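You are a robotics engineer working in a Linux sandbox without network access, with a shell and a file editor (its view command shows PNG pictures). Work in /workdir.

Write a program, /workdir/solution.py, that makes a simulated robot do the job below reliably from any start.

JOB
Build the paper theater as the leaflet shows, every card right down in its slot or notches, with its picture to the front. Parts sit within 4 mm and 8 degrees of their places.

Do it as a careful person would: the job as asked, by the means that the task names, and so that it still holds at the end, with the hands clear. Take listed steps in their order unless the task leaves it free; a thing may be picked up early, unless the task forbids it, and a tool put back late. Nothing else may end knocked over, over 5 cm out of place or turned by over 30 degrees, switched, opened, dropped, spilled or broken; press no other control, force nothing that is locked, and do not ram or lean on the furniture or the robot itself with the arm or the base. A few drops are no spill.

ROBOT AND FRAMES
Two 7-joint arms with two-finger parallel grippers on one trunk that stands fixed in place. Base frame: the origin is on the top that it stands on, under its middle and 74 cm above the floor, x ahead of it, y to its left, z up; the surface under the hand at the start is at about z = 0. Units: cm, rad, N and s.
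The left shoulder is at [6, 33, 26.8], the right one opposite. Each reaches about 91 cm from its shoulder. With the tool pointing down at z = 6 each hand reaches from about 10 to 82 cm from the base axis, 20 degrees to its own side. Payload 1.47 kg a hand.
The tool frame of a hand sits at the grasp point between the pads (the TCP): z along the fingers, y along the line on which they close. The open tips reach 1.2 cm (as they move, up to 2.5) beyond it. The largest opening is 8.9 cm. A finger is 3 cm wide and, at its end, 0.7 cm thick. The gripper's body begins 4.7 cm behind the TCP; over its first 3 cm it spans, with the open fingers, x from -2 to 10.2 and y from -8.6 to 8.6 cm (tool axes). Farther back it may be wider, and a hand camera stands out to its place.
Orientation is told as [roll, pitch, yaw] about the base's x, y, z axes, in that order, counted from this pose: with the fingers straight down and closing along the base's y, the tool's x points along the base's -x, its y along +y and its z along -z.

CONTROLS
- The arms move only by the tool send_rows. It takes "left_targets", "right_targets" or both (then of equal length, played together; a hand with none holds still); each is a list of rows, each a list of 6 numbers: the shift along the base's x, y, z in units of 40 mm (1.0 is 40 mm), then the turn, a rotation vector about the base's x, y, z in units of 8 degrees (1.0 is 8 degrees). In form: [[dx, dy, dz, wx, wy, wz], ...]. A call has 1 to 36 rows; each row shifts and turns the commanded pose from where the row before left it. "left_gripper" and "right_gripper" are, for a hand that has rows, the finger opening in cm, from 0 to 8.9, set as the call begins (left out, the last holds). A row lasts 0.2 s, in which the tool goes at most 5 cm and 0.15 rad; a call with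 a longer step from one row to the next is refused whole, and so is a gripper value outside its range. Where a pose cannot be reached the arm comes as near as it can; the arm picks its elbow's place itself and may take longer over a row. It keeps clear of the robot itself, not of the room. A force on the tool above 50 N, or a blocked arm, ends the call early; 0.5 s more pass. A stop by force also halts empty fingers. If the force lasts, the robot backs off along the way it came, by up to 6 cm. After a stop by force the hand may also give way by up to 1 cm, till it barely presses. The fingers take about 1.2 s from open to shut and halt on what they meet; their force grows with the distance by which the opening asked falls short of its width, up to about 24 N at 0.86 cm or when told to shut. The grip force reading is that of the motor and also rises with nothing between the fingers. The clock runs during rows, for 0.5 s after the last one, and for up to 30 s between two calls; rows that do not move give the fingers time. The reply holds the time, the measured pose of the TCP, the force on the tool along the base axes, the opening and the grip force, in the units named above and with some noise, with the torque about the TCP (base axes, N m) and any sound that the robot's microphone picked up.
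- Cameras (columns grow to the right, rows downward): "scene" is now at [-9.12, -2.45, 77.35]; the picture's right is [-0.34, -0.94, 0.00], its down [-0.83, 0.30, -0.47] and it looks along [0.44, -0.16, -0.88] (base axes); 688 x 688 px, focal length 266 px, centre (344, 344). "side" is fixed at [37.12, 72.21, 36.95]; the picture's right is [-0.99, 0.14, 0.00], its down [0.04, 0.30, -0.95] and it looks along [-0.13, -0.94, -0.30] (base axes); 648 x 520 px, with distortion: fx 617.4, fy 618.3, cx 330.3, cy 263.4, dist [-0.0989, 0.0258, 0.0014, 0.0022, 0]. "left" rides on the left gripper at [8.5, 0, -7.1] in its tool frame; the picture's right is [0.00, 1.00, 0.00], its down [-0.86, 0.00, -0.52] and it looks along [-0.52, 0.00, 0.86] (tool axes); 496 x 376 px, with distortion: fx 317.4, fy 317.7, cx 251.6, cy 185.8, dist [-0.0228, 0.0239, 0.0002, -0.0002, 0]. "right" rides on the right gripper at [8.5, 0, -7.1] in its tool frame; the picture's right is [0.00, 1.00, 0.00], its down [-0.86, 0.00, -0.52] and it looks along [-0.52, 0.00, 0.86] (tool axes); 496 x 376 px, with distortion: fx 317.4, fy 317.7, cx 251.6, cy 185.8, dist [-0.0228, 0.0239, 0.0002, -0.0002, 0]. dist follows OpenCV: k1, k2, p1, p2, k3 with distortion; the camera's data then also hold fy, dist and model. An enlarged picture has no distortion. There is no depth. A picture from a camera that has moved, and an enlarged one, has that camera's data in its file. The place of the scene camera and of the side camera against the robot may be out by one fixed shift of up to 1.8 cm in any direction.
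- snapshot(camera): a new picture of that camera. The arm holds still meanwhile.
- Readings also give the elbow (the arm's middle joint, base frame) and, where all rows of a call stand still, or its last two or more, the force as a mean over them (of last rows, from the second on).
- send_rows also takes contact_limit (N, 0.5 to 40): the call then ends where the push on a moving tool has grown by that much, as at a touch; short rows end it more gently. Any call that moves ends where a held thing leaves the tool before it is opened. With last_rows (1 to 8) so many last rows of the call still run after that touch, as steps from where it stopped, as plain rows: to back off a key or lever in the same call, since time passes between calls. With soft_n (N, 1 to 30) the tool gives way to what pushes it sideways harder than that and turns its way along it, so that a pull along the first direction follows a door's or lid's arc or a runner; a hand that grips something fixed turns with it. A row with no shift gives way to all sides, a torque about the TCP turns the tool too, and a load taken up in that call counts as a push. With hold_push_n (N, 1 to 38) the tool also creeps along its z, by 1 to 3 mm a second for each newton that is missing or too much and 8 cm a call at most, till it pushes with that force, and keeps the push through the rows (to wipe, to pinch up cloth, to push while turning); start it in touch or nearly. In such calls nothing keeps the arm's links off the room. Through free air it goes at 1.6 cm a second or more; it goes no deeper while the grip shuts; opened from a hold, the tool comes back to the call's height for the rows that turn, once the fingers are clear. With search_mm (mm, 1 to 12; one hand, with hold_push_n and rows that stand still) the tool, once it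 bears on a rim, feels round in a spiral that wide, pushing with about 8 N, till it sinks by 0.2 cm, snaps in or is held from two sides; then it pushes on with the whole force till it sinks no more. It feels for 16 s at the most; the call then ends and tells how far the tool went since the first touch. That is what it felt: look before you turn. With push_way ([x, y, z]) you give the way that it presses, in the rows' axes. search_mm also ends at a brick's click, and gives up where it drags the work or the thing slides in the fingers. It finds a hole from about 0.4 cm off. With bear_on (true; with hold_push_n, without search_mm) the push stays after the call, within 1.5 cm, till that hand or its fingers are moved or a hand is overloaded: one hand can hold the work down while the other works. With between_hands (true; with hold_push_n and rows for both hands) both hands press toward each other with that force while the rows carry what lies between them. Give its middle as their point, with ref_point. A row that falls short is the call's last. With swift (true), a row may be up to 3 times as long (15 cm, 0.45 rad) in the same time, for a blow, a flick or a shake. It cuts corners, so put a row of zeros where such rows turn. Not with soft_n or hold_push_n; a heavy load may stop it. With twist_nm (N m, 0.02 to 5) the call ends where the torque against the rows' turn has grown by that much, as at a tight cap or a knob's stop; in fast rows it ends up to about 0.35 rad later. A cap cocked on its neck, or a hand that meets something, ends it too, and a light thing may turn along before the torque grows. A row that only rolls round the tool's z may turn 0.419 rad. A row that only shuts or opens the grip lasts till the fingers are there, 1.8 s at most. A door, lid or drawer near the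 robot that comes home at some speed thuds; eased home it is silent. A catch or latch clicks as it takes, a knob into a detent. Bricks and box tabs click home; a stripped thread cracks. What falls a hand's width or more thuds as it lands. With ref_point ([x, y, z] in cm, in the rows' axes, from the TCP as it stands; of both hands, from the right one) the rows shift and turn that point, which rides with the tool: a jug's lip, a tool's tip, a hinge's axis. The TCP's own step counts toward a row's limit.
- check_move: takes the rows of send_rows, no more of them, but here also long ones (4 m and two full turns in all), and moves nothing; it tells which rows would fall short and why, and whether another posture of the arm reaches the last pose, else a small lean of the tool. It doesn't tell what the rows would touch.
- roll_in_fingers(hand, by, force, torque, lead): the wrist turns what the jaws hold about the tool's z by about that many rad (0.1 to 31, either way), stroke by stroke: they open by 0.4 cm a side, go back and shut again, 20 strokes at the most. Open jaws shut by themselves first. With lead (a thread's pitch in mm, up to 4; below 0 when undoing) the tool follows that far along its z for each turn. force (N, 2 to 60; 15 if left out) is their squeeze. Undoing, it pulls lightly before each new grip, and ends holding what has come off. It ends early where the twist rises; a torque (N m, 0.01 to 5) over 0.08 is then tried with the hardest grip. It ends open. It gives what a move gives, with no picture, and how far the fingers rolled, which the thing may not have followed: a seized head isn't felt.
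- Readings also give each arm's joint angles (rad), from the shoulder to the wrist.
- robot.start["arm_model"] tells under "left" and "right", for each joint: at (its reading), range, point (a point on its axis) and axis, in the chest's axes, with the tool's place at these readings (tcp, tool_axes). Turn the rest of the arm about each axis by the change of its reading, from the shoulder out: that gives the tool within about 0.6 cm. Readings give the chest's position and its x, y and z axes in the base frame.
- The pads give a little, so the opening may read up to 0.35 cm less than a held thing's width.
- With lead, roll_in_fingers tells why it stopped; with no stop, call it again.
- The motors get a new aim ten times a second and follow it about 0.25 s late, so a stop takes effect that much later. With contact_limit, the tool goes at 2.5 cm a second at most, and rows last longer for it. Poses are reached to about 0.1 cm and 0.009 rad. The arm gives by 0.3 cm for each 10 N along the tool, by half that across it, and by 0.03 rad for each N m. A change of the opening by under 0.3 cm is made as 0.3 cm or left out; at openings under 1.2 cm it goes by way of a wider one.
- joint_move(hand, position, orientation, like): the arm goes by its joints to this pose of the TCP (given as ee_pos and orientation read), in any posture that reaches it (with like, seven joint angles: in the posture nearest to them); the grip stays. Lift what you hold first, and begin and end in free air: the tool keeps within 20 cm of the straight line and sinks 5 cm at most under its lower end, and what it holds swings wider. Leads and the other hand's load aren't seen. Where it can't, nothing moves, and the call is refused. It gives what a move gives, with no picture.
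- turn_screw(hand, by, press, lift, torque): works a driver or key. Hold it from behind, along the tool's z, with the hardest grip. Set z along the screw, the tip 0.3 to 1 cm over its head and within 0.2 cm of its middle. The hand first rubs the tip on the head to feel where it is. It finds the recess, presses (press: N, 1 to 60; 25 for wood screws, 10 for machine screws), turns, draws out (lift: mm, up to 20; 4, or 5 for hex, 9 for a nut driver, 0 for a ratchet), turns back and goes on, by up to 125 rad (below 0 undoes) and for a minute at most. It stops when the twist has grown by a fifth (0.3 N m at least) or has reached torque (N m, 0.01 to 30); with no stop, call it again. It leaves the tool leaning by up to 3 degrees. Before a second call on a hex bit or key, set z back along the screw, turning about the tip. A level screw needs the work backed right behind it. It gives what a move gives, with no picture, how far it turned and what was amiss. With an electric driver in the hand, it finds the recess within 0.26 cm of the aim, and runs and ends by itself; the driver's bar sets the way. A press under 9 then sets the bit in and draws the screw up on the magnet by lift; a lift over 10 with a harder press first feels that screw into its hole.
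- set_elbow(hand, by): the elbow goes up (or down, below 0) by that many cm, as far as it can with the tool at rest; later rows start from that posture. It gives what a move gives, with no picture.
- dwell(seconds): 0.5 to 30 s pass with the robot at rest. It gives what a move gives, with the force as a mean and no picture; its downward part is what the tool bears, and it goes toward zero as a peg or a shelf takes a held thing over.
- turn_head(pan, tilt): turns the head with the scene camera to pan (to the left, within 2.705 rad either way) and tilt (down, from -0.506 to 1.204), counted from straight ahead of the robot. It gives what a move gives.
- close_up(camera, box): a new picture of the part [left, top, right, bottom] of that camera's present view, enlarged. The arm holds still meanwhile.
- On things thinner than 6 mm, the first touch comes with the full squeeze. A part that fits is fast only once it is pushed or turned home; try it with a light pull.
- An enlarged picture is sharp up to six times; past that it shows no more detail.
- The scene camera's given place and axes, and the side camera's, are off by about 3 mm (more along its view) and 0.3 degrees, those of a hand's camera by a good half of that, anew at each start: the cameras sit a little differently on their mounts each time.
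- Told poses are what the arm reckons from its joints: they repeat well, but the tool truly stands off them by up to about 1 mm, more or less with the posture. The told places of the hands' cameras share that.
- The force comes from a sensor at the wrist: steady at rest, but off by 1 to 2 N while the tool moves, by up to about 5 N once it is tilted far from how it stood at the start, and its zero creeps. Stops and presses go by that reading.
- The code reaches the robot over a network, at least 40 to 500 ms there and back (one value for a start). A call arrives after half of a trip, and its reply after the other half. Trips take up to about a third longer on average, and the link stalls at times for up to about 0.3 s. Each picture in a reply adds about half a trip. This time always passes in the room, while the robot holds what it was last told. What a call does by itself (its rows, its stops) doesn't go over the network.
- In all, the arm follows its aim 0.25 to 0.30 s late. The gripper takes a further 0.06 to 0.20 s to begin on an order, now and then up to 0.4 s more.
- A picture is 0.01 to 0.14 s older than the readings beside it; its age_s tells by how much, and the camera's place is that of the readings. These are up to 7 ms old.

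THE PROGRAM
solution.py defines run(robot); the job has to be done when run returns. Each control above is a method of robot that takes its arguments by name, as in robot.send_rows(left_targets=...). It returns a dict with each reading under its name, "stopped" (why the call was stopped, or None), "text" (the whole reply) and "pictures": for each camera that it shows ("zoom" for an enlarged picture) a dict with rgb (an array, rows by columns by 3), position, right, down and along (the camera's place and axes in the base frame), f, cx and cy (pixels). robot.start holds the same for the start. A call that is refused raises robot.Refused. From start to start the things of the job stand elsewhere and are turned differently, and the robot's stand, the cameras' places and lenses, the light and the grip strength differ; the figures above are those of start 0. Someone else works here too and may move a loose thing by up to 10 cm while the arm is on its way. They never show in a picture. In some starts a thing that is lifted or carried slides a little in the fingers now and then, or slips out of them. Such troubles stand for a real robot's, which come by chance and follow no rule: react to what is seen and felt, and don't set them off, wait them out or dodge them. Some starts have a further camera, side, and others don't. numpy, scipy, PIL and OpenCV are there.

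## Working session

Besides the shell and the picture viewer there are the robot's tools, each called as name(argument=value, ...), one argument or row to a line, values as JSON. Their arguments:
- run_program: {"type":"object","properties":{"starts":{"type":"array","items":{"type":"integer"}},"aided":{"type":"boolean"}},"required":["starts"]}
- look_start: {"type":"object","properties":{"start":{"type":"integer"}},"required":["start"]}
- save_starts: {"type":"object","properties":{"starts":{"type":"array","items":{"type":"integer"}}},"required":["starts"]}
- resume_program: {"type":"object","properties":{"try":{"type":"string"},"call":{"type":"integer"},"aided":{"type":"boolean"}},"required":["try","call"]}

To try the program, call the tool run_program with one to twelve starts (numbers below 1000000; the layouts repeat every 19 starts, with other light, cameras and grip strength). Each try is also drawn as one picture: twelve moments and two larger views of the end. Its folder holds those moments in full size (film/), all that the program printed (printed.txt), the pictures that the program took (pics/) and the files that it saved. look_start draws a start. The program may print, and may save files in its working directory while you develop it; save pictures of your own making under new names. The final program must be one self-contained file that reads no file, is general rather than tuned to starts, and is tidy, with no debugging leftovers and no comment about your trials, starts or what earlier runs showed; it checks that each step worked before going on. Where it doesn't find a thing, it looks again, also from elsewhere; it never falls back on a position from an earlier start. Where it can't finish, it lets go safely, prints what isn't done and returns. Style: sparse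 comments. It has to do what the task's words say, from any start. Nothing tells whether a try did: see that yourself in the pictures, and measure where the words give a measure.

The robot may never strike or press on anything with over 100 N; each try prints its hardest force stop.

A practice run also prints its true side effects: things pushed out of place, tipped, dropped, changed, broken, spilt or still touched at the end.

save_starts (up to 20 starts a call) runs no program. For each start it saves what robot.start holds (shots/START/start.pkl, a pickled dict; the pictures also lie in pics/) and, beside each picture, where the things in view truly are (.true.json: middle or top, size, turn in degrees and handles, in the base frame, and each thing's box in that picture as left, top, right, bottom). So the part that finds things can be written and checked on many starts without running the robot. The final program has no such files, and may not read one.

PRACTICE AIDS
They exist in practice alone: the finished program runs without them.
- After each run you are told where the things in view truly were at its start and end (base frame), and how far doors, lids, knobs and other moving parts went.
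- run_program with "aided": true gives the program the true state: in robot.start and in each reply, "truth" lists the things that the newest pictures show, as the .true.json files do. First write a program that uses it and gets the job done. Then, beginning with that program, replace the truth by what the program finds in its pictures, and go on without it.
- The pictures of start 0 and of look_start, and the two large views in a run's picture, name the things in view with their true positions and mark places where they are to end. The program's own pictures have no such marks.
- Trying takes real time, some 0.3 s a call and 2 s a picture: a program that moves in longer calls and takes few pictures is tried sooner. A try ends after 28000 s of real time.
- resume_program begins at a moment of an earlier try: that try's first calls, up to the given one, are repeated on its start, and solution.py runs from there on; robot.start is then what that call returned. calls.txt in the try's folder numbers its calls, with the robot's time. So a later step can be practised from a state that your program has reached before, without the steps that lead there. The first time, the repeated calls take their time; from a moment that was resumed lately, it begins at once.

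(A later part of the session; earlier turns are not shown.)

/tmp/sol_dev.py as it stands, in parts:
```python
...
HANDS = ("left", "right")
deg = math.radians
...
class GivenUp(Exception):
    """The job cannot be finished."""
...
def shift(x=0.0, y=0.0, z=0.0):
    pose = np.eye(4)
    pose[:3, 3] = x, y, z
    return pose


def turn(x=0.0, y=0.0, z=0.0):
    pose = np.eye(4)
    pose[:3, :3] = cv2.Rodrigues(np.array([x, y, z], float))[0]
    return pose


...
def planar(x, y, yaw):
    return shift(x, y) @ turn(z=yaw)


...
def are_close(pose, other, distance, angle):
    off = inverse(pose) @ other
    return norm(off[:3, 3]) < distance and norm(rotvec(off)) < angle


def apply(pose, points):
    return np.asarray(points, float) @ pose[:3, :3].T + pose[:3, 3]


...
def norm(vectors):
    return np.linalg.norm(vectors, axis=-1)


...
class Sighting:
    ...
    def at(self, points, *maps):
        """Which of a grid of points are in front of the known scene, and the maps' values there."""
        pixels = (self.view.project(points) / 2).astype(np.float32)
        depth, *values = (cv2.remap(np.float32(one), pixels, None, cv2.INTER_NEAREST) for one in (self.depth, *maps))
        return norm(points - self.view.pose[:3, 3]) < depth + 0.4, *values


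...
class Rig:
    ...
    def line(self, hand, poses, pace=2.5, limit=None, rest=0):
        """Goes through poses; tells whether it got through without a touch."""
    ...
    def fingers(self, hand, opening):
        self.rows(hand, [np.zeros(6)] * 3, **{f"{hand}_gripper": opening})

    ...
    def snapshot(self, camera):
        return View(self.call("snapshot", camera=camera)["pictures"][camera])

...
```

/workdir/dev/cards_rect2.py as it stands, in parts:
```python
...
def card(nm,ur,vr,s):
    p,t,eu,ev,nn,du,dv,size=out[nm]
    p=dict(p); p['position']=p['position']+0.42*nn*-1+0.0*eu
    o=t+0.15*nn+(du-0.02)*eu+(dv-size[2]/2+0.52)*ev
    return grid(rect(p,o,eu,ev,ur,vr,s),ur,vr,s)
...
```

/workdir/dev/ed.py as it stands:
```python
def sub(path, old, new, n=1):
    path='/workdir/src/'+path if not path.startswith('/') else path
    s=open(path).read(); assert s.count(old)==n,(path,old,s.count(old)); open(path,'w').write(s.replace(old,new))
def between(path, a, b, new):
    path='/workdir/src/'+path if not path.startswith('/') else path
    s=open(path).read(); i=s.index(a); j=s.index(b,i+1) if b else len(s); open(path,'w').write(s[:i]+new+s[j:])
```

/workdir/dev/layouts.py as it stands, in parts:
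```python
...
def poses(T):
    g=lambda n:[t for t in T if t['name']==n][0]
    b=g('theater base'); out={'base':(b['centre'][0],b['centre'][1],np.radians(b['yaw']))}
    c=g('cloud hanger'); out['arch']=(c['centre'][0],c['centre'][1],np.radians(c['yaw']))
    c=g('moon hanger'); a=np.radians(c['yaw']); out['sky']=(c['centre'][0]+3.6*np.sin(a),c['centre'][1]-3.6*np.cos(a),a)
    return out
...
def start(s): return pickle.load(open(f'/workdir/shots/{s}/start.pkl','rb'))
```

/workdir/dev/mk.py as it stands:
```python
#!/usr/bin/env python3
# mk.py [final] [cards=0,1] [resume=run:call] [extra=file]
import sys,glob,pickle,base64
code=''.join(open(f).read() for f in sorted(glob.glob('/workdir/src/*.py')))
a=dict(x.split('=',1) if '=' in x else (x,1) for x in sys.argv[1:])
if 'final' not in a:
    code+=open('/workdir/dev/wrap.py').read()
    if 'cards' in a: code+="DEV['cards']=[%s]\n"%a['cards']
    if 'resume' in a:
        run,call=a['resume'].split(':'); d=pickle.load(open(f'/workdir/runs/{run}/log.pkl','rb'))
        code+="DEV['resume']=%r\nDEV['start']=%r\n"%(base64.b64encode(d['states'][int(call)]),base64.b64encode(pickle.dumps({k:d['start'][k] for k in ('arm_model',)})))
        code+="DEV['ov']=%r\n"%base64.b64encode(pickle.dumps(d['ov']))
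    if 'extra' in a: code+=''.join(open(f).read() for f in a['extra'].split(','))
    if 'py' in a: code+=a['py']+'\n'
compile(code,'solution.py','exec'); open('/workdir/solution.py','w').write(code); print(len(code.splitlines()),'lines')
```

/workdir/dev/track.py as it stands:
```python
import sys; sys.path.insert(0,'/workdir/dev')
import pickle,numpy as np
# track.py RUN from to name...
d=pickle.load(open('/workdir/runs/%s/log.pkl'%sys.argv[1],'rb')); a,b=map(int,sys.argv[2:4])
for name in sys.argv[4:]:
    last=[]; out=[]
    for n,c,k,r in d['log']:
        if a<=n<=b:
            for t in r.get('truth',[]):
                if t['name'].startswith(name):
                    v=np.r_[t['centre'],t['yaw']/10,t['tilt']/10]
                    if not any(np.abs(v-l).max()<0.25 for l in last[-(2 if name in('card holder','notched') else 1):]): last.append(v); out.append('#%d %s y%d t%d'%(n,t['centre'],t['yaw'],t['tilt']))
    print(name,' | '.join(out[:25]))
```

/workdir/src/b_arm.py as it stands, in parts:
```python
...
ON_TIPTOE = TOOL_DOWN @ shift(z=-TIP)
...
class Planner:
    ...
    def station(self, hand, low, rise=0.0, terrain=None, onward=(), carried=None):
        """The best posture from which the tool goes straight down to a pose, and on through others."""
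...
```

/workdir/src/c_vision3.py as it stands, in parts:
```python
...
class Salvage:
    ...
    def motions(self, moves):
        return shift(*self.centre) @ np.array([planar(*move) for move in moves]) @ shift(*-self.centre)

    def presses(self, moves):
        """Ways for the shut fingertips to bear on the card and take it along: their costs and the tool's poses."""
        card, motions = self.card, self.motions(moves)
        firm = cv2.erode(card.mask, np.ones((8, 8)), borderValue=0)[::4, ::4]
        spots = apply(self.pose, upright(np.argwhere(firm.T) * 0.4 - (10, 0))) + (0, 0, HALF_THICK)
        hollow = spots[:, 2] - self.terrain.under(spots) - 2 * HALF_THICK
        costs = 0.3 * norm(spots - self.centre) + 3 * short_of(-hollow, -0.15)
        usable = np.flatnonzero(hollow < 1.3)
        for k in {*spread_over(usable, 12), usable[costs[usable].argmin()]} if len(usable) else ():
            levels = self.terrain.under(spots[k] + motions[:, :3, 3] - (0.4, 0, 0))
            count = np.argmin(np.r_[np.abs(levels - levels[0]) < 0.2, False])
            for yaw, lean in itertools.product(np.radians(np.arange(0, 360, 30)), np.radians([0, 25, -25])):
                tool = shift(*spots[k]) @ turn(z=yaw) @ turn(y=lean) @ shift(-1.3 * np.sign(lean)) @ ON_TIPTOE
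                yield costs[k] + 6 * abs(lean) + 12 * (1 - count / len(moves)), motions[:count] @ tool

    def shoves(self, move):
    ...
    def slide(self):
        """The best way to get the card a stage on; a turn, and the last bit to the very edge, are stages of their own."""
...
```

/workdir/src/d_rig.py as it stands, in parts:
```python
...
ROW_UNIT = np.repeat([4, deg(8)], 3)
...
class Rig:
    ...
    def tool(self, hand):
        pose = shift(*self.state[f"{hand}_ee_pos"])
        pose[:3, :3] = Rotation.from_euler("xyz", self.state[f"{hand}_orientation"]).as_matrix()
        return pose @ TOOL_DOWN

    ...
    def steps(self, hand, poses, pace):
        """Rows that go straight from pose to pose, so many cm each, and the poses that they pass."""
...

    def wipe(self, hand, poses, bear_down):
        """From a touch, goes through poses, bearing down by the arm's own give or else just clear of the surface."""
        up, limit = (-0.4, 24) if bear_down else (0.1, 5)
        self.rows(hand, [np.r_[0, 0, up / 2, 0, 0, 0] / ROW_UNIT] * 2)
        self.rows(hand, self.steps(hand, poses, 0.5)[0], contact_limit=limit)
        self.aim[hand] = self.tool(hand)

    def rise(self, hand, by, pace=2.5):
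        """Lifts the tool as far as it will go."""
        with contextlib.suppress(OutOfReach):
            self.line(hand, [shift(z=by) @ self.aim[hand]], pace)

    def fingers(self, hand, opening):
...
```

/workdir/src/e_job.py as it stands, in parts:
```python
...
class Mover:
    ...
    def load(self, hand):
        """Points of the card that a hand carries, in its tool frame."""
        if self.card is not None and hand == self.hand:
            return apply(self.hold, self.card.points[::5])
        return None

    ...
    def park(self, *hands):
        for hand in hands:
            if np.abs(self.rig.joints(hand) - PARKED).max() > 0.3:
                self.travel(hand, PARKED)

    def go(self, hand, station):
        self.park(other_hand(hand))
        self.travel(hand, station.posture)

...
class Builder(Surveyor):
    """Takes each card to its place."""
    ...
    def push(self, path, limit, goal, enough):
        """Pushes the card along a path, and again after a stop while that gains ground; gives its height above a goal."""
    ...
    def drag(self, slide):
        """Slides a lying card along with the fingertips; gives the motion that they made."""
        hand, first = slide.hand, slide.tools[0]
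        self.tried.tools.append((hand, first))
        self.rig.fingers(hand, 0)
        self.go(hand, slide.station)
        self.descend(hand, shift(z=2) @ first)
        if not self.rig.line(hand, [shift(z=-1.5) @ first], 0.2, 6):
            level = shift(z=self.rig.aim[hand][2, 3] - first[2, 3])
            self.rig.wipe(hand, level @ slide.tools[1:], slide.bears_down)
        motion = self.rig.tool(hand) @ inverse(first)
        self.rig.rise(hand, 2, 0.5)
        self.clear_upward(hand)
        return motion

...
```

resume_program(
  try="039_start69",
  call=412,
  aided=true,
)

```text
start 69: the program ran to its end; ended at 1872 s after 278 calls; force stops 0; side effects: none; picture: runs/040_start69/film.png
truly, at the start (base frame, cm): theater base middle [30.8, 1.1, 1.1], turned -162.0 degrees; night sky card middle [39.0, -31.3, 7.5], turned -91.0 degrees; hill card middle [33.2, 26.2, 4.3], turned -93.0 degrees; pine tree card middle [31.4, -36.3, 5.2], turned -91.0 degrees; cottage card middle [25.8, 22.6, 4.4], turned -93.0 degrees; hedgehog card middle [31.6, -26.8, 3.2], turned -91.0 degrees; toadstool card middle [26.3, 31.6, 3.6], turned -93.0 degrees; fence card middle [24.3, -31.0, 2.4], turned -91.0 degrees; stage arch middle [37.1, 26.0, 7.5], turned -93.0 degrees; notched rail middle [22.4, 26.8, 2.2], turned -93.0 degrees; notched rail middle [27.9, -31.1, 2.2], turned -91.0 degrees; moon hanger middle [35.1, -31.2, 4.0], turned -91.0 degrees; cloud hanger middle [29.6, 26.4, 3.3], turned -93.0 degrees; leaflet middle [57.7, -0.4, 13.3], turned -83.0 degrees; black dauber middle [40.3, 43.5, 3.9], turned -105.0 degrees; mini mister middle [33.3, 43.5, 4.1], turned -90.0 degrees
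truly, at the end (base frame, cm): theater base middle [30.7, 1.4, 1.1], turned -162.0 degrees; night sky card middle [32.6, -4.2, 7.7], turned -162.0 degrees; hill card middle [31.8, -2.0, 4.5], turned -162.0 degrees; pine tree card middle [35.4, 1.8, 5.3], turned -162.0 degrees; cottage card middle [27.9, -0.8, 4.6], turned -162.0 degrees; hedgehog card middle [31.5, 3.0, 3.4], turned -162.0 degrees; toadstool card middle [25.0, 0.8, 3.8], turned -162.0 degrees; fence card middle [29.6, 4.9, 2.6], turned -162.0 degrees; stage arch middle [28.8, 7.2, 7.7], turned -162.0 degrees; notched rail middle [38.4, 4.0, 14.2], turned -72.0 degrees; notched rail middle [23.2, -1.0, 14.2], turned -72.0 degrees; moon hanger middle [31.5, -0.8, 12.8], turned -162.0 degrees; cloud hanger middle [29.6, 26.4, 3.3], turned -93.0 degrees; dauber cap middle [19.3, 57.5, 1.0], turned 90.0 degrees; spray top middle [26.3, 57.5, 1.7], turned 90.0 degrees; dauber cap middle [19.3, 50.5, 1.0], turned 90.0 degrees
Not finished, because a card has left its place and could no TRUTH bad=1: night -0.03 -0.09 0.00 y-0 t0 | hill 0.04 -0.03 END t1872 calls 278 pics 55 cpu 298
```

```bash
cd /workdir; cat > dev/sl.sh <<'EOF'
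#!/bin/bash
# slides: last verdict, plan, result
for d in "$@"; do echo "#### $d"; awk '/verdict/{v=$0; nv++} /grasp/{n=split(v,a,"T\\["); split(v,b," "); printf "%s v%d %s %s%s%s T[%s | %s\n", b[1], nv, b[4], b[6], " "b[7], " "b[8], a[2], substr($0,3,60); nv=0} /slide |wiped|STOP #|!|HARNESS|berth|laid|Trace|Not fin/{print substr($0,1,130)}' $d/log.txt | sed -E 's/ edge [-0-9.]+//; s/ n\[.*//; s/ +/ /g; s/stopped in row//; s/\((left|right) hand\)//' | grep -v "slipped out" ; done
EOF
chmod +x dev/sl.sh; dev/sl.sh runs/040_start69
```

```text
#### runs/040_start69
#23 v1 r1.36 c(22.0 -21.3 1.0) T[23.4, -21.7, 1.7] y-114 t116 | grasp right c35.3 lean -120 tip(-2.0 0.3) pitch -40 z[-0.33 
 slide right c7.0 n9 shove lean 0 turn 8 to c(18.4 -15.2 1.0)
 #29 wiped err [0. 0.02 0.11] [-3. 4. 2.] F [-0.5, -0.3, 0.5]
#42 v1 r1.44 c(19.6 -18.3 0.8) T[21.1, -18.5, 1.2] y-109 t107 | grasp right c28.1 lean -165 tip(-1.3 1.4) pitch -20 z[-0.8 
 slide right c6.0 n9 shove lean 0 turn 19 to c(15.4 -18.3 0.8)
 #49 wiped err [0.01 0.01 0.04] [-2. -1. 0.] F [-0.5, -0.2, 0.5]
#62 v1 r1.56 c(15.0 -18.1 0.2) T[16.6, -17.9, 0.2] y-94 t90 | no grasp
 slide right c16.4 n3 press lean 0 turn -0 to c(13.5 -16.5 0.2)
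 #69 wiped err [ 0.27 0.07 -0.04] [-1. -5. -5.] F [3.3, -3.8, 14.0]
#82 v1 r1.49 c(13.7 -16.4 0.2) T[15.3, -16.3, 0.2] y-94 t90 | no grasp
 slide right c8.5 n9 shove lean 0 turn 29 to c(10.4 -15.2 0.2)
 #89 wiped err [ 4.47 -3.11 0.17] [ -2. 0. -424.] F [-0.2, 0.1, 0.3]
#102 v1 r1.58 c(13.0 -16.2 0.2) T[14.6, -16.0, 0.2] y-89 t90 | no grasp
 slide right c7.4 n9 shove lean 0 turn 37 to c(11.7 -13.9 0.2)
 #109 wiped err [ 3.29 -4.78 0.07] [ -5. 4. -558.] F [0.2, 0.0, 0.5]
#122 v1 r1.56 c(12.8 -15.9 0.2) T[14.4, -15.5, 0.2] y-86 t90 | no grasp
 slide left c8.5 n9 shove lean 0 turn 8 to c(8.8 -17.4 0.2)
 #131 wiped err [-0.02 -0.07 0.21] [-0. 2. -0.] F [1.0, 0.6, 2.2]
#142 v1 r1.56 c(9.0 -17.6 0.1) T[10.5, -16.8, 0.2] y-73 t90 | no grasp
 slide right c9.3 n9 shove lean 25 turn 31 to c(7.1 -14.2 0.1)
 #149 wiped err [-0.04 0.09 0.09] [4. 4. 3.] F [0.7, 0.2, 0.7]
#163 v1 r1.48 c(7.2 -15.9 0.2) T[8.5, -14.8, 0.2] y-59 t90 | no grasp
 slide right c9.0 n13 press lean 0 turn 0 to c(-4.7 -16.0 0.2)
 #170 wiped err [11.71 0.4 -0.04] [-4. -3. -4.] F [-0.8, -0.1, 4.8]
#180 v1 r1.58 c(6.7 -15.5 0.1) T[8.0, -14.4, 0.2] y-59 t90 | no grasp
 slide right c7.1 n13 press lean 25 turn 0 to c(-5.2 -15.5 0.1)
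 #187 wiped err [ 0.11 0.05 -0.04] [ 1. -8. -5.] F [6.5, 1.3, 14.9]
#198 v4 r1.54 c(-5.0 -15.5 0.2) T[-3.6, -14.4, 0.2] y-60 t90 | grasp right c15.0 lean -30 tip(-5.5 6.6) pitch -40 z[ 0.77 
 slide right c6.4 n5 press lean 25 turn 0 to c(-8.5 -15.5 0.2)
 #207 wiped err [ 0.13 0.05 -0.05] [ 6. -7. -2.] F [7.4, 1.9, 15.6]
#223 v8 r1.38 c(-8.4 -15.5 0.2) T[-7.0, -14.4, 0.2] y-60 t90 | grasp right c5.0 lean 0 tip(-5.0 4.9) pitch 0 z[ 0.86 0.51 
Not finished, because a card has left its place and could not be put back. Not in place: cloud hanger.
```

```bash
cd /workdir; python3 - <<'EOF'
import pickle,numpy as np
d=pickle.load(open('runs/040_start69/log.pkl','rb'))
for n,c,k,r in d['log']:
    if n in (87,88,89,107,108,109,129,130,131,148,149,168,169,170,186,187):
        h='left' if 'left_targets' in k else 'right'
        print(n,len(k[h+'_targets']),k.get('contact_limit'),r['t'],r[h+'_ee_pos'],r[h+'_orientation'],r[h+'_ft_force'],r[h+'_ft_torque'],(r['stopped'] or '')[:170])
EOF
```

```text
87 18 6 1252.1 [21.05, -14.27, 2.43] [0.002, 0.0, 1.227] [-0.2, 0.4, 1.3] [-0.03, 0.0, 0.0] stopped in row 12 (right hand): the force on the tool changed by as much as was asked; the commanded pose now lies on the row's line, as far along as the tool got
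88 2 None 1253.2 [21.06, -14.25, 2.54] [0.004, -0.002, 1.227] [-0.3, 0.2, 0.5] [-0.03, -0.02, 0.0] 
89 24 5 1255.5 [19.13, -13.07, 2.6] [0.0, 0.002, 1.312] [-0.2, 0.1, 0.3] [-0.01, 0.0, 0.0] stopped in row 9 (right hand): the force on the tool changed by as much as was asked; the commanded pose now lies on the row's line, as far along as the tool got
107 18 6 1315.1 [19.35, -15.46, 2.45] [0.002, 0.0, 0.524] [0.2, 0.4, 1.2] [-0.03, 0.03, 0.01] stopped in row 12 (right hand): the force on the tool changed by as much as was asked; the commanded pose now lies on the row's line, as far along as the tool got
108 2 None 1316.2 [19.34, -15.47, 2.53] [0.0, 0.0, 0.525] [-0.3, 0.3, 1.1] [-0.02, -0.01, 0.0] 
109 31 5 1318.4 [18.49, -13.83, 2.52] [0.0, 0.006, 0.609] [0.2, 0.0, 0.5] [0.02, 0.06, 0.0] stopped in row 8 (right hand): the force on the tool changed by as much as was asked; the commanded pose now lies on the row's line, as far along as the tool got
129 18 6 1386.3 [19.54, -13.0, 2.43] [-0.002, 0.002, 1.922] [0.3, -0.1, 0.3] [0.02, 0.03, 0.04] stopped in row 13 (left hand): the force on the tool changed by as much as was asked; the commanded pose now lies on the row's line, as far along as the tool got
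130 2 None 1387.4 [19.54, -12.99, 2.55] [-0.002, 0.002, 1.922] [0.2, -0.1, 0.0] [0.04, 0.03, 0.04] 
131 17 5 1391.9 [13.99, -14.17, 2.64] [0.002, -0.001, 2.051] [1.0, 0.6, 2.2] [0.02, 0.04, 0.02] stopped in row 17 (left hand): the force on the tool changed by as much as was asked; the commanded pose now lies on the row's line, as far along as the tool got
148 2 None 1446.1 [15.54, -20.4, 2.51] [0.437, -0.002, -2.618] [0.0, 0.5, 0.7] [0.0, 0.05, 0.0] 
149 24 5 1451.6 [13.1, -12.54, 2.49] [0.431, 0.002, -2.073] [0.7, 0.2, 0.7] [0.02, 0.18, -0.01] 
168 18 6 1518.5 [8.97, -11.28, 2.75] [0.0, 0.002, 1.045] [-0.1, -2.5, 9.8] [-0.15, -0.02, 0.02] stopped in row 13 (right hand): the force on the tool changed by as much as was asked; the commanded pose now lies on the row's line, as far along as the tool got
169 2 None 1519.6 [8.96, -11.28, 2.74] [-0.002, 0.003, 1.045] [0.1, -5.6, 17.8] [-0.23, 0.05, 0.0] 
170 30 24 1520.8 [8.73, -11.0, 2.71] [-0.005, 0.002, 1.043] [-0.8, -0.1, 4.8] [-0.14, 0.03, -0.02] stopped in row 3 (right hand): the force on the tool changed by as much as was asked; the commanded pose now lies on the row's line, as far along as the tool got
186 2 None 1578.3 [6.46, -15.93, 3.1] [0.0, -0.441, -0.526] [3.2, -2.9, 16.2] [-0.13, 0.17, -0.05] 
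187 25 24 1584.0 [-5.38, -15.93, 3.1] [0.005, -0.443, -0.531] [6.5, 1.3, 14.9] [-0.05, 0.05, -0.09] 
```

```bash
cd /workdir; python3 - <<'EOF'
import pickle,numpy as np,glob
from scipy.spatial.transform import Rotation as R
rows=[]
for f in sorted(glob.glob('runs/0[34]*/log.pkl')):
    L=pickle.load(open(f,'rb'))['log']
    for i,(n,c,k,r) in enumerate(L):
        if c=='send_rows' and k.get('contact_limit')==24 and 'stopped' in r:
            h='left' if 'left_targets' in k else 'right'; t=np.array(k[h+'_targets']); p=L[i-1][3]
            z=R.from_euler('xyz',p[h+'_orientation']).as_matrix()@np.diag([-1,1,-1.]); way=t[:3,:3].sum(0); way/=np.linalg.norm(way)+1e-9
            if p[h+'_opening']<1:
                s=r['stopped'] or ''
                rows.append((round(np.degrees(np.arccos(min(1,-z[2,2])))/25)*25,f[5:16],n,len(t),'way.x %.1f way.z %.2f'%(abs(way@z[:,0]),way@z[:,2]),p[h+'_ft_force'],s[11:17],'50N' if 'passed' in s else 'left' if 'left the' in s else ''))
for r in sorted(rows): print(*r)
EOF
```

```text
0 030_start3/ 426 4 way.x 0.5 way.z -0.00 [-4.3, -3.9, 15.1]  
0 030_start3/ 444 5 way.x 0.2 way.z -0.00 [-4.1, -2.2, 13.9]  
0 030_start3/ 531 19 way.x 1.0 way.z 0.00 [-2.7, -1.1, 10.3]  
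0 030_start3/ 551 14 way.x 0.9 way.z 0.00 [-2.2, -4.2, 13.7]  
0 033_start8/ 520 17 way.x 0.6 way.z 0.00 [-2.1, -3.0, 13.4]  
0 033_start8/ 539 11 way.x 0.1 way.z 0.00 [-3.0, -2.1, 14.0]  
0 038_start57 107 33 way.x 0.1 way.z -0.00 [-2.5, -2.9, 11.1]  
0 038_start57 150 21 way.x 0.7 way.z -0.00 [-0.4, -0.5, 10.0]  
0 038_start60 265 11 way.x 0.9 way.z -0.01 [-1.9, -2.4, 12.0]  
0 038_start60 292 9 way.x 0.9 way.z -0.00 [-1.7, -3.2, 12.3]  
0 038_start60 329 11 way.x 0.5 way.z -0.00 [-1.2, -3.0, 12.3]  
0 038_start60 358 36 way.x 1.0 way.z -0.00 [-1.8, 3.9, 8.6]  
0 038_start60 359 24 way.x 1.0 way.z 0.00 [0.1, -0.1, 0.0]  
0 038_start60 398 36 way.x 1.0 way.z -0.00 [-0.9, 1.4, 8.2]  
0 038_start60 399 20 way.x 1.0 way.z -0.00 [2.2, 1.3, 11.5]  
0 038_start62 840 9 way.x 0.5 way.z 0.00 [0.3, -2.8, 15.0]  
0 038_start63 503 36 way.x 0.9 way.z 0.00 [-3.8, -1.3, 9.9]  
0 038_start63 504 15 way.x 1.0 way.z -0.00 [-0.3, 2.3, 8.7]  
0 038_start63 544 19 way.x 1.0 way.z 0.00 [-3.6, 0.9, 13.2]  
0 038_start63 565 7 way.x 0.6 way.z -0.00 [0.3, 3.7, 14.3]  
0 038_start63 624 9 way.x 0.9 way.z 0.00 [-1.2, 5.0, 16.0]  
0 038_start64 258 5 way.x 0.9 way.z 0.00 [-3.3, 3.5, 12.8]  
0 038_start64 571 15 way.x 1.0 way.z -0.00 [-0.1, -4.6, 14.1]  
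0 039_start69 392 10 way.x 0.8 way.z -0.00 [-3.6, -1.8, 12.4]  
0 039_start69 429 17 way.x 0.9 way.z -0.00 [-1.2, -1.1, 11.9]  
0 039_start69 450 16 way.x 0.9 way.z -0.01 [-0.6, -2.4, 11.8]  
0 039_start69 470 15 way.x 0.8 way.z -0.00 [-5.2, -5.2, 16.6]  
0 039_start69 491 14 way.x 0.8 way.z 0.00 [-5.1, -2.9, 14.4]  
0 039_start69 511 14 way.x 1.0 way.z -0.00 [-2.3, -2.0, 12.5]  
0 039_start69 530 14 way.x 1.0 way.z -0.00 [-0.4, -2.4, 12.1]  
0 039_start69 550 13 way.x 1.0 way.z -0.01 [-2.2, -2.1, 13.7]  
0 039_start69 570 36 way.x 0.0 way.z -0.00 [-2.5, -4.3, 15.7] row 3  50N
0 040_start69 69 5 way.x 1.0 way.z -0.00 [-1.1, -4.6, 15.2]  
0 040_start69 170 30 way.x 0.1 way.z -0.00 [0.1, -5.6, 17.8] row 3  
25 030_start3/ 485 19 way.x 0.9 way.z 0.40 [-3.6, -3.9, 14.8]  
25 030_start3/ 504 19 way.x 0.9 way.z 0.40 [-4.3, -2.3, 14.2]  
25 030_start3/ 598 10 way.x 0.7 way.z 0.34 [-2.5, -5.0, 15.7]  
25 033_start8/ 618 16 way.x 0.9 way.z -0.41 [4.3, 0.0, 15.1]  
25 038_start60 419 14 way.x 0.6 way.z -0.26 [1.6, -3.5, 16.4]  
25 038_start64 219 9 way.x 0.9 way.z -0.42 [-1.1, 4.8, 15.3]  
25 038_start64 238 9 way.x 0.6 way.z -0.26 [-1.4, 1.8, 11.8]  
25 038_start64 304 15 way.x 0.8 way.z -0.38 [2.7, 3.2, 15.5]  
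25 038_start64 553 25 way.x 0.5 way.z 0.21 [-3.3, -1.1, 13.5]  
25 039_start69 410 15 way.x 0.7 way.z 0.35 [-7.1, -1.9, 17.2]  
25 039_start69 667 36 way.x 0.1 way.z 0.03 [-3.9, -1.9, 17.2] row 35 
25 039_start69 688 23 way.x 0.7 way.z -0.35 [3.0, -1.9, 16.1]  
25 040_start69 187 25 way.x 0.8 way.z -0.37 [3.2, -2.9, 16.2]  
25 040_start69 207 9 way.x 0.9 way.z -0.43 [4.6, -1.6, 15.7]  
```

```bash
cd /workdir; export OMP_NUM_THREADS=1 OPENBLAS_NUM_THREADS=1; cat > /tmp/e3.py <<'EOF'
import sys; sys.path.insert(0,'dev')
from ed import *
f='c_vision3.py'
sub(f,'''                yield costs[k] + 6 * abs(lean) + 12 * (1 - count / len(moves)), motions[:count] @ tool
''','''                # Dragged along the line on which they close, the fingers chatter.
                chatter = abs(tool[:2, 1] @ moves[-1, :2]) / (norm(moves[-1]) + 0.01)
                yield costs[k] + 6 * abs(lean) + 4 * chatter ** 2 + 12 * (1 - count / len(moves)), motions[:count] @ tool
''')
between('d_rig.py','    def wipe(self','    def rise(','''    def wipe(self, hand, poses, bear_down):
        """From a touch, goes level through poses, bearing down by the arm's own give or else just clear."""
        up, limit = (-0.4, 24) if bear_down else (0.1, 5)
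        self.rows(hand, [np.r_[0, 0, up / 2, 0, 0, 0] / ROW_UNIT] * 2)
        for _ in range(5):
            self.aim[hand] = start = self.tool(hand)
            ahead = shift(z=start[2, 3] - poses[0, 2, 3]) @ poses[norm((poses[:-1] - start)[:, :2, 3]).argmin() + 1:]
            if self.rows(hand, self.steps(hand, ahead, 0.5)[0], contact_limit=limit) or are_close(start, self.tool(hand), 0.3, 1):
                break
        self.aim[hand] = self.tool(hand)

''')
sub('e_job.py','''            level = shift(z=self.rig.aim[hand][2, 3] - first[2, 3])
            self.rig.wipe(hand, level @ slide.tools[1:], slide.bears_down)
''','''            self.rig.wipe(hand, slide.tools, slide.bears_down)
''')
EOF
python3 /tmp/e3.py && python3 dev/mk.py resume=038_start62:661 cards=6
```

```text
2632 lines
```

resume_program(
  try="038_start62",
  call=661,
  aided=true,
)

```text
start 62: the program ran to its end; ended at 4085 s after 993 calls; force stops 1, the hardest at 59 N; side effects: none; picture: runs/041_start62/film.png
truly, at the start (base frame, cm): theater base middle [37.6, -0.9, 1.1], turned 150.0 degrees; night sky card middle [35.6, -30.6, 7.5], turned -103.0 degrees; hill card middle [36.1, 27.6, 4.3], turned -88.0 degrees; pine tree card middle [27.1, -34.0, 5.2], turned -103.0 degrees; cottage card middle [29.0, 23.3, 4.4], turned -88.0 degrees; hedgehog card middle [29.3, -24.7, 3.2], turned -103.0 degrees; toadstool card middle [28.7, 32.3, 3.6], turned -88.0 degrees; fence card middle [21.3, -27.3, 2.4], turned -103.0 degrees; stage arch middle [39.9, 27.7, 7.5], turned -88.0 degrees; notched rail middle [25.3, 27.2, 2.2], turned -88.0 degrees; notched rail middle [24.8, -28.1, 2.2], turned -103.0 degrees; moon hanger middle [31.8, -29.8, 4.0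], turned -103.0 degrees; cloud hanger middle [32.5, 27.5, 3.3], turned -88.0 degrees; card holder middle [32.5, 27.5, 0.9], turned -88.0 degrees; leaflet middle [63.5, 5.3, 13.3], turned -87.0 degrees; mini mister middle [38.3, 43.5, 4.1], turned -90.0 degrees
truly, at the end (base frame, cm): theater base middle [38.4, -1.8, 1.1], turned 150.0 degrees; night sky card middle [35.5, -7.0, 7.7], turned 150.0 degrees; hill card middle [36.6, -4.9, 4.5], turned 150.0 degrees; pine tree card middle [41.8, -5.1, 5.3], turned 150.0 degrees; cottage card middle [34.8, -1.2, 4.6], turned 150.0 degrees; hedgehog card middle [41.8, 3.7, 2.4], turned -161.0 degrees; toadstool card middle [34.8, 0.9, 5.0], turned 153.0 degrees; fence card middle [8.6, -16.2, 0.2], turned 115.0 degrees; stage arch middle [39.9, 27.7, 7.5], turned -88.0 degrees; notched rail middle [25.2, 27.2, 2.2], turned -88.0 degrees; notched rail middle [25.3, -28.4, 2.2], turned -99.0 degrees; moon hanger middle [32.2, -31.6, 4.0], turned -99.0 degrees; cloud hanger middle [32.4, 27.5, 3.3], turned -88.0 degrees; heart page middle [13.8, -75.3, 1.5], turned -88.0 degrees; flower page middle [22.8, -75.3, 1.5], turned -92.0 degrees
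Not finished, because the card does not go in. Not in place: TRUTH bad=8: night -0.04 -0.05 0.00 y-0 t0 | hill 0.04 -0.02 END t4084 calls 993 pics 150 cpu 364
```

```bash
cd /workdir; dev/sl.sh runs/041_start62; python3 dev/mk.py resume=038_start62:322 cards=4
```

```text
#### runs/041_start62
#7 v1 r1.31 c(6.7 -13.0 0.3) T[7.0, -12.8, 0.2] y106 t90 | no grasp
 slide right c7.6 n4 press lean 0 turn 0 to c(9.5 -13.4 0.3)
 #14 wiped err [-0.25 0.1 -0.2 ] [ 3. 2. -4.] F [-5.9, 0.5, 12.2]
#24 v1 r1.30 c(9.0 -13.1 0.1) T[9.4, -13.0, 0.2] y106 t90 | no grasp
 slide right c8.7 n9 shove lean 25 turn 56 to c(10.5 -11.8 0.1)
 #34 wiped err [-4.62 -5.58 0.13] [ 2. 7. -716.] F [-0.5, -0.1, 0.1]
#43 v1 r1.30 c(9.4 -12.9 0.3) T[9.7, -12.6, 0.2] y119 t90 | no grasp
 slide right c6.8 n9 shove lean 25 turn 57 to c(10.8 -11.7 0.3)
 #54 wiped err [-0.03 0.04 0.09] [ 2. 2. -3.] F [-1.0, -0.1, 0.1]
#67 v1 r1.33 c(9.9 -12.0 0.2) T[10.1, -11.8, 0.2] y146 t90 | no grasp
 slide left c10.8 n9 shove lean 0 turn 20 to c(7.8 -15.8 0.2)
 #80 wiped err [-0.08 -0.01 0.18] [ 2. -2. 6.] F [1.5, -0.6, 1.0]
#92 v1 r1.28 c(8.1 -16.1 0.3) T[8.2, -15.5, 0.2] y163 t90 | no grasp
 slide right c8.6 n10 press lean 25 turn 0 to c(-0.4 -16.0 0.3)
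 #98 wiped err [ 0.12 0.13 -0.13] [ 1. -2. -8.] F [5.0, 0.2, 17.0]
#110 v1 r1.14 c(-0.4 -16.0 0.2) T[-0.2, -15.4, 0.2] y163 t90 | grasp right c22.7 lean 75 tip(5.9 2.2) pitch 0 z[ 0.84 -0.54
 slide right c10.7 n9 shove lean 0 turn 52 to c(-1.9 -17.2 0.2)
 STOP #117 send_rows  13 : the force on the tool passed its limit at 59 N (the readings are from after
 #120 wiped err [-0.03 0.01 0.06] [ 5. 2. -4.] F [-1.5, 0.8, 0.4]
#137 v3 r1.01 c(-1.8 -15.8 0.5) T[-2.1, -15.7, 0.2] y-133 t90 | grasp right c7.4 lean -0 tip(6.1 2.0) pitch 0 z[ 0.73 -0.69 
 ! #176 press_home: Trouble the card is not right down in its place
 berth theater base (0.00 -3.60 0.00°) True
 ! #212 press_home: Trouble the card is not right down in its place
#267 v9 r0.82 c(39.3 2.2 2.7) T[39.3, 2.2, 2.6] y150 t0 | grasp left c9.1 lean 0 tip(7.3 2.0) pitch 0 z[-0.04 -0.08 -1
 ! #280 look: Moved the theater base is not where it was
 ! #291 look: Moved the theater base is not where it was
 ! #339 feed_in: Trouble the card does not go in
 ! #346 look: Moved the theater base is not where it was
 ! #394 feed_in: Trouble the card does not go in
 ! #427 look: Moved the theater base is not where it was
 ! #474 feed_in: Trouble the card does not go in
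 ! #481 look: Moved the theater base is not where it was
 ! #528 feed_in: Trouble the card does not go in
 ! #598 feed_in: Trouble the card does not go in
 ! #642 feed_in: Trouble the card does not go in
 ! #675 look: Moved the theater base is not where it was
 ! #686 look: Moved the theater base is not where it was
 ! #734 feed_in: Trouble the card does not go in
 ! #741 look: Moved the theater base is not where it was
 ! #752 look: Moved the theater base is not where it was
 ! #763 look: Moved the theater base is not where it was
 ! #811 feed_in: Trouble the card does not go in
 ! #852 look: Moved the theater base is not where it was
 ! #900 feed_in: Trouble the card does not go in
 ! #907 look: Moved the theater base is not where it was
 ! #954 feed_in: Trouble the card does not go in
 ! #985 look: Moved the theater base is not where it was
Not finished, because the card does not go in. Not in place: fence, stage arch, left rail, right rail, moon hanger, cloud hanger.
 #991 laid down [ 7.979 -15.975 0. ]
2632 lines
```

```bash
cd /workdir; awk '/#137 verdict/{f=1} /#341/{f=0} f' runs/041_start62/log.txt | grep -v "picture\|swing post" | cut -c1-190 | head -90; python3 dev/track.py 041_start62 0 990 hedgehog toadstool fence "theater base" | cut -c1-900
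```

```text
  #137 verdict n3 r1.01 l0.35 c(-1.8 -15.8 0.5) n[ 0.02 -0.03  1.  ] up[-0.73  0.69  0.03] mid [ -1.9 -15.7   0.5] T[-2.1, -15.7, 0.2] y-133 t90
  grasp right c7.4 lean -0 tip(6.1 2.0) pitch 0 z[ 0.73 -0.69 -0.03] -> theater base
  #145 shut True 0.27 [-1.7, 0.6, 0.6]
   REFUSED #149 joint_move right [ 1.15 -1.2  -0.17  2.22  0.56  1.79 -0.28] it found no way there; nothing moved
  #154 show q0.92 d [0.04  0.118] 0.16° raw [0.01 0.12]
  #157 look (37.55 -0.89 150.15°) q1.00 n97 reach 1.5 d(-0.49 -0.23 0.27°)
  #159 look (37.68 -0.92 150.10°) q1.00 n56 reach 0 d(-0.12 -0.04 -0.05°)
    #160 line STOP z2.57 err [-0.02 -0.04  0.52] [ 3. -0. -2.] F [-1.8, 0.2, 1.0] 0.27 3.5
    #161 line STOP z2.57 err [-0.02 -0.04  0.52] [ 2. -0. -2.] F [-1.8, 0.3, 0.9] 0.27 3.5
    #164 line ok   z2.07 err [-0.02 -0.09  0.01] [ 1. -0.  6.] F [-0.6, 1.2, 1.0] 0.27 3.5
    #165 line STOP z0.77 err [ 0.06 -0.06  0.37] [-0.  5.  2.] F [-1.3, 0.4, 1.4] 0.27 8
  fed 0.07
  press with right yaw 180 cost 0.0
  #171 look (37.51 -0.92 150.33°) q1.00 n91 reach 0 d(0.14 0.08 0.24°)
    #173 line STOP z8.80 err [-0.02  0.02 -2.55] [ 0. -2.  2.] F [-1.4, 0.7, 1.1] 0.0 4
    #174 line STOP z8.79 err [ 0.08  0.14 -2.54] [-2. -2.  2.] F [-1.8, 0.6, 2.4] 0.0 10
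   ! #176 press_home: Trouble the card is not right down in its place
>> recover fence #176 t2287
  #187 verdict n3 r0.91 l0.35 c(39.3 2.2 2.7) n[ 0.5   0.87 -0.06] up[0.03 0.05 1.  ] mid [39.3  2.2  2.9] T[39.3, 2.2, 2.6] y150 t0
  #194 verdict n5 r0.52 l0.00 c(37.1 -4.2 2.4) n[ 0. -0.  1.] up[0.75 0.66 0.  ] mid [37.2 -4.1  2.4] T[39.3, 2.2, 2.6] y150 t0
  #204 verdict n8 r0.89 l0.44 c(39.3 2.2 2.7) n[ 0.5   0.86 -0.09] up[0.04 0.08 1.  ] mid [39.3  2.2  2.9] T[39.3, 2.2, 2.6] y150 t0
  berth theater base (0.00 -3.60 0.00°) True
  press with left yaw 0 cost 0.0
  #207 look (37.62 -0.95 150.20°) q1.00 n89 reach 0 d(-0.10 -0.03 -0.14°)
    #209 line STOP z8.86 err [ 0.02  0.01 -2.61] [-2. -0.  1.] F [1.4, -0.9, 2.0] 0.0 4
    #210 line STOP z8.85 err [ 0.04 -0.   -2.6 ] [-5.  3.  3.] F [1.3, -1.0, 2.0] 0.0 10
   ! #212 press_home: Trouble the card is not right down in its place
>> recover fence #212 t2397
  #223 verdict n3 r0.81 l0.18 c(39.4 2.2 2.5) n[ 0.51  0.86 -0.02] up[-0.01  0.03  1.  ] mid [39.4  2.2  2.8] T[39.3, 2.2, 2.6] y150 t0
  #230 verdict n5 r0.57 l0.11 c(36.4 -3.9 2.4) n[ 0. -0.  1.] up[0.74 0.67 0.  ] mid [36.6 -3.7  2.4] T[39.3, 2.2, 2.6] y150 t0
  #240 verdict n8 r0.79 l0.25 c(39.3 2.2 2.7) n[ 0.5   0.86 -0.09] up[0.04 0.08 1.  ] mid [39.3  2.2  2.9] T[39.3, 2.2, 2.6] y150 t0
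  #250 verdict n3 r0.81 l0.30 c(39.3 2.2 2.7) n[ 0.5   0.86 -0.07] up[0.03 0.06 1.  ] mid [39.3  2.2  2.9] T[39.3, 2.2, 2.6] y150 t0
  #257 verdict n5 r0.49 l0.03 c(37.6 -4.5 2.4) n[0. 0. 1.] up[ 0.75  0.66 -0.  ] mid [37.8 -4.4  2.4] T[39.3, 2.2, 2.6] y150 t0
  #267 verdict n8 r0.82 l0.33 c(39.3 2.2 2.7) n[ 0.5   0.86 -0.09] up[0.04 0.08 1.  ] mid [39.3  2.2  2.9] T[39.3, 2.2, 2.6] y150 t0
  grasp left c9.1 lean 0 tip(7.3 2.0) pitch 0 z[-0.04 -0.08 -1.  ] -> theater base
  #272 shut True 0.36 [1.9, -1.5, 1.8]
  #277 show q0.84 d [ 1.222 -2.351] -0.00° raw [ 1.57 -2.31]
   ! #280 look: Moved the theater base is not where it was
  #284 found theater base (38.73 -1.80 150.36°)
  #288 show q0.81 d [ 1.224 -2.34 ] -0.00° raw [ 1.58 -2.29]
   ! #291 look: Moved the theater base is not where it was
  #295 found theater base (38.74 -1.80 150.33°)
  #299 show q0.82 d [ 1.236 -2.343] -0.00° raw [ 1.57 -2.32]
  #302 look (38.73 -1.80 150.36°) q0.69 n66 reach 1.5 d(0.26 0.09 -0.10°)
  #304 look (38.73 -1.80 150.36°) q0.58 n39 reach 1.5 d(0.24 0.13 0.12°)
    #305 line STOP z2.69 err [ 0.05 -0.08  0.64] [-4. -3. -2.] F [1.8, -1.1, 2.0] 0.27 3.5
    #306 line STOP z2.68 err [ 0.05 -0.07  0.63] [-4. -3. -2.] F [1.8, -0.9, 2.2] 0.27 3.5
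    #309 line STOP z2.63 err [ 0.02 -0.06  0.58] [-4. -2. -2.] F [1.5, -0.9, 2.1] 0.27 3.5
    #310 line STOP z2.64 err [ 0.01 -0.08  0.59] [-4. -8. -3.] F [1.8, -1.0, 1.3] 0.27 3.5
    #313 line STOP z2.68 err [0.04 0.04 0.62] [-2. -1.  4.] F [2.0, -1.1, 1.7] 0.27 3.5
    #314 line STOP z2.69 err [0.05 0.05 0.64] [-1. -3.  4.] F [1.9, -1.1, 1.7] 0.27 3.5
    #317 line STOP z2.67 err [ 0.04 -0.09  0.61] [ 2. -1. -2.] F [1.9, -0.9, 2.1] 0.27 3.5
    #318 line STOP z2.66 err [ 0.03 -0.08  0.61] [ 2. -1. -2.] F [1.8, -0.9, 2.0] 0.27 3.5
    #321 line STOP z2.66 err [ 0.01 -0.04  0.61] [ 2.  1. -2.] F [1.9, -0.9, 2.0] 0.27 3.5
    #322 line STOP z2.66 err [ 0.01 -0.04  0.61] [ 2.  1. -2.] F [1.9, -0.9, 1.8] 0.27 3.5
    #325 line STOP z2.63 err [-0.02  0.02  0.58] [ 3.  1. -2.] F [2.1, -1.3, 1.8] 0.27 3.5
    #326 line STOP z2.63 err [-0.02  0.01  0.58] [ 2.  1. -2.] F [2.1, -1.2, 1.7] 0.27 3.5
    #329 line STOP z2.65 err [-0.02 -0.06  0.6 ] [ 3.  1. -2.] F [1.9, -1.3, 1.8] 0.27 3.5
    #330 line STOP z2.65 err [ 0.01 -0.06  0.6 ] [ 2.  1. -2.] F [2.0, -1.3, 1.6] 0.27 3.5
    #333 line STOP z2.60 err [0.01 0.06 0.55] [-4. -4.  6.] F [1.7, -1.1, 2.0] 0.27 3.5
    #334 line STOP z2.61 err [0.02 0.05 0.56] [-4. -6.  6.] F [1.9, -1.1, 2.3] 0.27 3.5
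    #337 line STOP z2.68 err [ 0.02 -0.04  0.63] [ 3. -0. -2.] F [1.9, -1.0, 1.8] 0.27 3.5
    #338 line STOP z2.67 err [-0.01 -0.02  0.62] [ 4.  1. -1.] F [2.0, -1.1, 1.7] 0.27 3.5
   ! #339 feed_in: Trouble the card does not go in
  #343 show q0.84 d [ 1.193 -2.293] -0.00° raw [ 1.52 -2.27]
   ! #346 look: Moved the theater base is not where it was
  #350 found theater base (38.75 -1.80 150.34°)
  #354 show q0.80 d [ 1.189 -2.288] -0.00° raw [ 1.54 -2.26]
  #357 look (38.73 -1.80 150.36°) q0.68 n64 reach 1.5 d(0.23 0.10 -0.06°)
  #359 look (38.73 -1.80 150.36°) q0.58 n39 reach 1.5 d(0.23 0.12 -0.00°)
    #360 line STOP z2.67 err [0.01 0.01 0.62] [ 3. -4. -5.] F [2.3, -1.2, 2.2] 0.27 3.5
    #361 line STOP z2.64 err [0.02 0.01 0.59] [ 2. -7. -6.] F [2.1, -1.3, 1.3] 0.27 3.5
    #364 line STOP z2.63 err [ 0.04 -0.    0.58] [-2.  0.  4.] F [1.8, -1.2, 2.0] 0.27 3.5
    #365 line STOP z2.60 err [ 0.03 -0.01  0.55] [-2.  0.  4.] F [2.2, -1.2, 2.0] 0.27 3.5
    #368 line STOP z2.68 err [0.   0.07 0.64] [0. 0. 4.] F [2.0, -1.1, 1.9] 0.27 3.5
    #369 line STOP z2.68 err [0.   0.07 0.64] [0. 0. 4.] F [2.0, -1.0, 1.9] 0.27 3.5
    #372 line STOP z2.62 err [-0.05 -0.09  0.58] [-2. -5. -5.] F [2.1, -1.0, 1.3] 0.27 3.5
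    #373 line STOP z2.61 err [-0.06 -0.07  0.57] [-2. -5. -5.] F [1.9, -1.1, 2.0] 0.27 3.5
    #376 line STOP z2.61 err [0.03 0.1  0.56] [ 0. -4.  4.] F [2.2, -1.3, 2.0] 0.27 3.5
    #377 line STOP z2.61 err [0.05 0.09 0.55] [ 0. -4.  4.] F [2.0, -1.5, 1.9] 0.27 3.5
    #380 line STOP z2.59 err [ 0.01 -0.1   0.54] [ 1.  5. -6.] F [2.3, -1.0, 1.4] 0.27 3.5
    #381 line STOP z2.59 err [ 0.02 -0.1   0.54] [ 1.  4. -6.] F [2.1, -0.8, 2.0] 0.27 3.5
    #384 line STOP z2.65 err [0.   0.04 0.61] [-4.  0.  5.] F [2.0, -0.9, 1.9] 0.27 3.5
    #385 line STOP z2.65 err [0.   0.04 0.61] [-4.  0.  5.] F [1.8, -1.0, 1.9] 0.27 3.5
    #388 line STOP z2.60 err [0.1  0.01 0.54] [ 6. -4. -6.] F [2.3, -1.2, 1.6] 0.27 3.5
    #389 line STOP z2.59 err [0.1  0.02 0.53] [ 6. -3. -4.] F [2.3, -1.2, 1.8] 0.27 3.5
    #392 line STOP z2.68 err [0.05 0.03 0.63] [-2. -7.  4.] F [2.0, -1.2, 1.5] 0.27 3.5
    #393 line STOP z2.68 err [0.05 0.03 0.63] [-2. -7.  4.] F [2.1, -1.0, 1.7] 0.27 3.5
   ! #394 feed_in: Trouble the card does not go in
  #398 show q0.83 d [ 1.143 -2.214] -0.00° raw [ 1.5  -2.18]
hedgehog #1 [40.7, 0.3, 4.9] y156 t0 | #210 [41.0, 0.1, 4.9] y157 t0 | #271 [40.9, 0.2, 4.9] y160 t0 | #272 [41.2, 0.7, 4.9] y158 t14 | #273 [40.8, 0.5, 7.7] y164 t15 | #274 [41.4, 3.5, 2.4] y-165 t90 | #593 [41.5, 3.6, 2.4] y-162 t90 | #920 [41.8, 3.6, 2.3] y-163 t90 | #941 [41.8, 3.7, 2.5] y-163 t87 | #942 [41.8, 3.7, 2.4] y-162 t90
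toadstool #1 [34.2, 3.2, 5.3] y157 t0 | #161 [33.6, 1.8, 5.1] y156 t27 | #273 [33.5, 1.6, 6.2] y157 t29 | #274 [34.7, 0.7, 5.1] y154 t30
fence #1 [7.0, -12.8, 0.2] y106 t90 | #14 [9.3, -12.9, 0.2] y106 t90 | #31 [9.5, -12.7, 0.2] y112 t90 | #32 [9.7, -12.6, 0.2] y115 t90 | #33 [9.7, -12.5, 0.2] y118 t90 | #50 [9.8, -12.5, 0.2] y122 t90 | #51 [10.1, -11.9, 0.2] y131 t90 | #52 [10.2, -11.8, 0.2] y135 t90 | #53 [10.2, -11.6, 0.2] y140 t90 | #54 [10.1, -11.8, 0.2] y146 t90 | #77 [9.2, -13.4, 0.2] y154 t90 | #78 [8.5, -14.8, 0.2] y160 t90 | #79 [8.3, -15.2, 0.2] y161 t90 | #80 [8.2, -15.5, 0.2] y163 t90 | #98 [-0.1, -15.4, 0.1] y162 t90 | #119 [-2.0, -15.6, 0.2] y-137 t90 | #120 [-2.1, -15.7, 0.2] y-133 t90 | #145 [-2.1, -15.7, 0.5] y-134 t89 | #146 [-2.1, -15.7, 4.5] y-134 t88 | #147 [-2.1, -15.7, 25.4] y-134 t88 | #148 [-23.0, -34.6, 32.6] y-35 t50 | #150 [-6.9, -18.5, 38.5] y-162 t12 | #151 [1.3, -20.6, 46.3] y80 t43 | #152 [11.7, -14.1, 26.8] y70 t30 | #155 [38.7, 2.4, 21.2] y150 t0
theater base #1 [37.6, -0.9, 1.1] y150 t0 | #273 [38.2, -1.4, 3.5] y151 t13 | #274 [38.4, -1.8, 1.1] y150 t0
```

```bash
cd /workdir; export OMP_NUM_THREADS=1 OPENBLAS_NUM_THREADS=1; cat > dev/x_shove.py <<'EOF'

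def shove_test(self, card):
    rig = self.rig; h = 'right'
    def truth():
        t = [t for t in rig.state['truth'] if t['name'].startswith('moon')][0]
        return planar(*t['centre'][:2], deg(t['yaw'])) @ shift(z=0.15) @ turn(x=np.pi / 2) @ shift(z=-card.height / 2)
    self.park(*HANDS); rig.snapshot('scene'); first = True
    for name, yaw, lean, opening, up, pace, half in VARIANTS:
        for way in (1, -1):
            p = truth(); push = way * p[:3, 2]; at = apply(p, (0.1, 0, 5.2 if way > 0 else 7))
            frame = planar(*at[:2], math.atan2(push[1], push[0]))
            tool = frame @ shift(-half - 0.5) @ turn(y=deg(lean)) @ turn(z=deg(yaw) + (np.pi if way > 0 else 0)) @ ON_TIPTOE
            rig.fingers(h, opening)
            if first: self.go(h, self.planner.station(h, tool, 18)); first = False
            rig.line(h, [shift(z=5) @ tool, shift(z=2) @ tool], rest=1)
            rig.line(h, [shift(z=-1.5) @ tool], 0.2, 6); z0 = rig.tool(h)[2, 3]
            rig.rows(h, [np.r_[0, 0, up / 2, 0, 0, 0] / ROW_UNIT] * 2)
            start = rig.tool(h); out = []
            for _ in range(10):
                left = 8 - (rig.tool(h) - start)[:3, 3] @ push
                if left < 0.3 or rig.rows(h, [np.r_[push * pace, 0, 0, 0] / ROW_UNIT] * int(left / pace + 1), contact_limit=4): break
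                out.append('%.1f' % ((rig.tool(h) - start)[:3, 3] @ push))
            print('VAR', name, way, 'z %.2f %.2f %.2f' % (z0, start[2, 3], rig.tool(h)[2, 3]), 'card %.1f' % ((truth() - p)[:3, 3] @ push), 'stops', *out)
            rig.aim[h] = rig.tool(h); rig.line(h, [shift(*-0.3 * push) @ rig.aim[h]]); rig.rise(h, 5)
    raise GivenUp('test over')
Builder.recover = shove_test
VARIANTS = [('back', 90, 0, 0, 0.1, 0.5, 0.72), ('back low', 90, 0, 0, 0.03, 0.5, 0.72), ('back slow', 90, 0, 0, 0.1, 0.15, 0.72), ('back25', 90, 25, 0, 0.1, 0.5, 0.9),
            ('side', 0, 0, 0, 0.1, 0.5, 1.55), ('side25', 0, 25, 0, 0.1, 0.5, 1.6), ('side open', 0, 0, 2, 0.1, 0.5, 1.55), ('pad', 90, -8, 4, 0.06, 0.5, -2)]
EOF
python3 dev/mk.py resume=039_start69:552 cards=10 extra=dev/x_shove.py
```

```text
2660 lines
```

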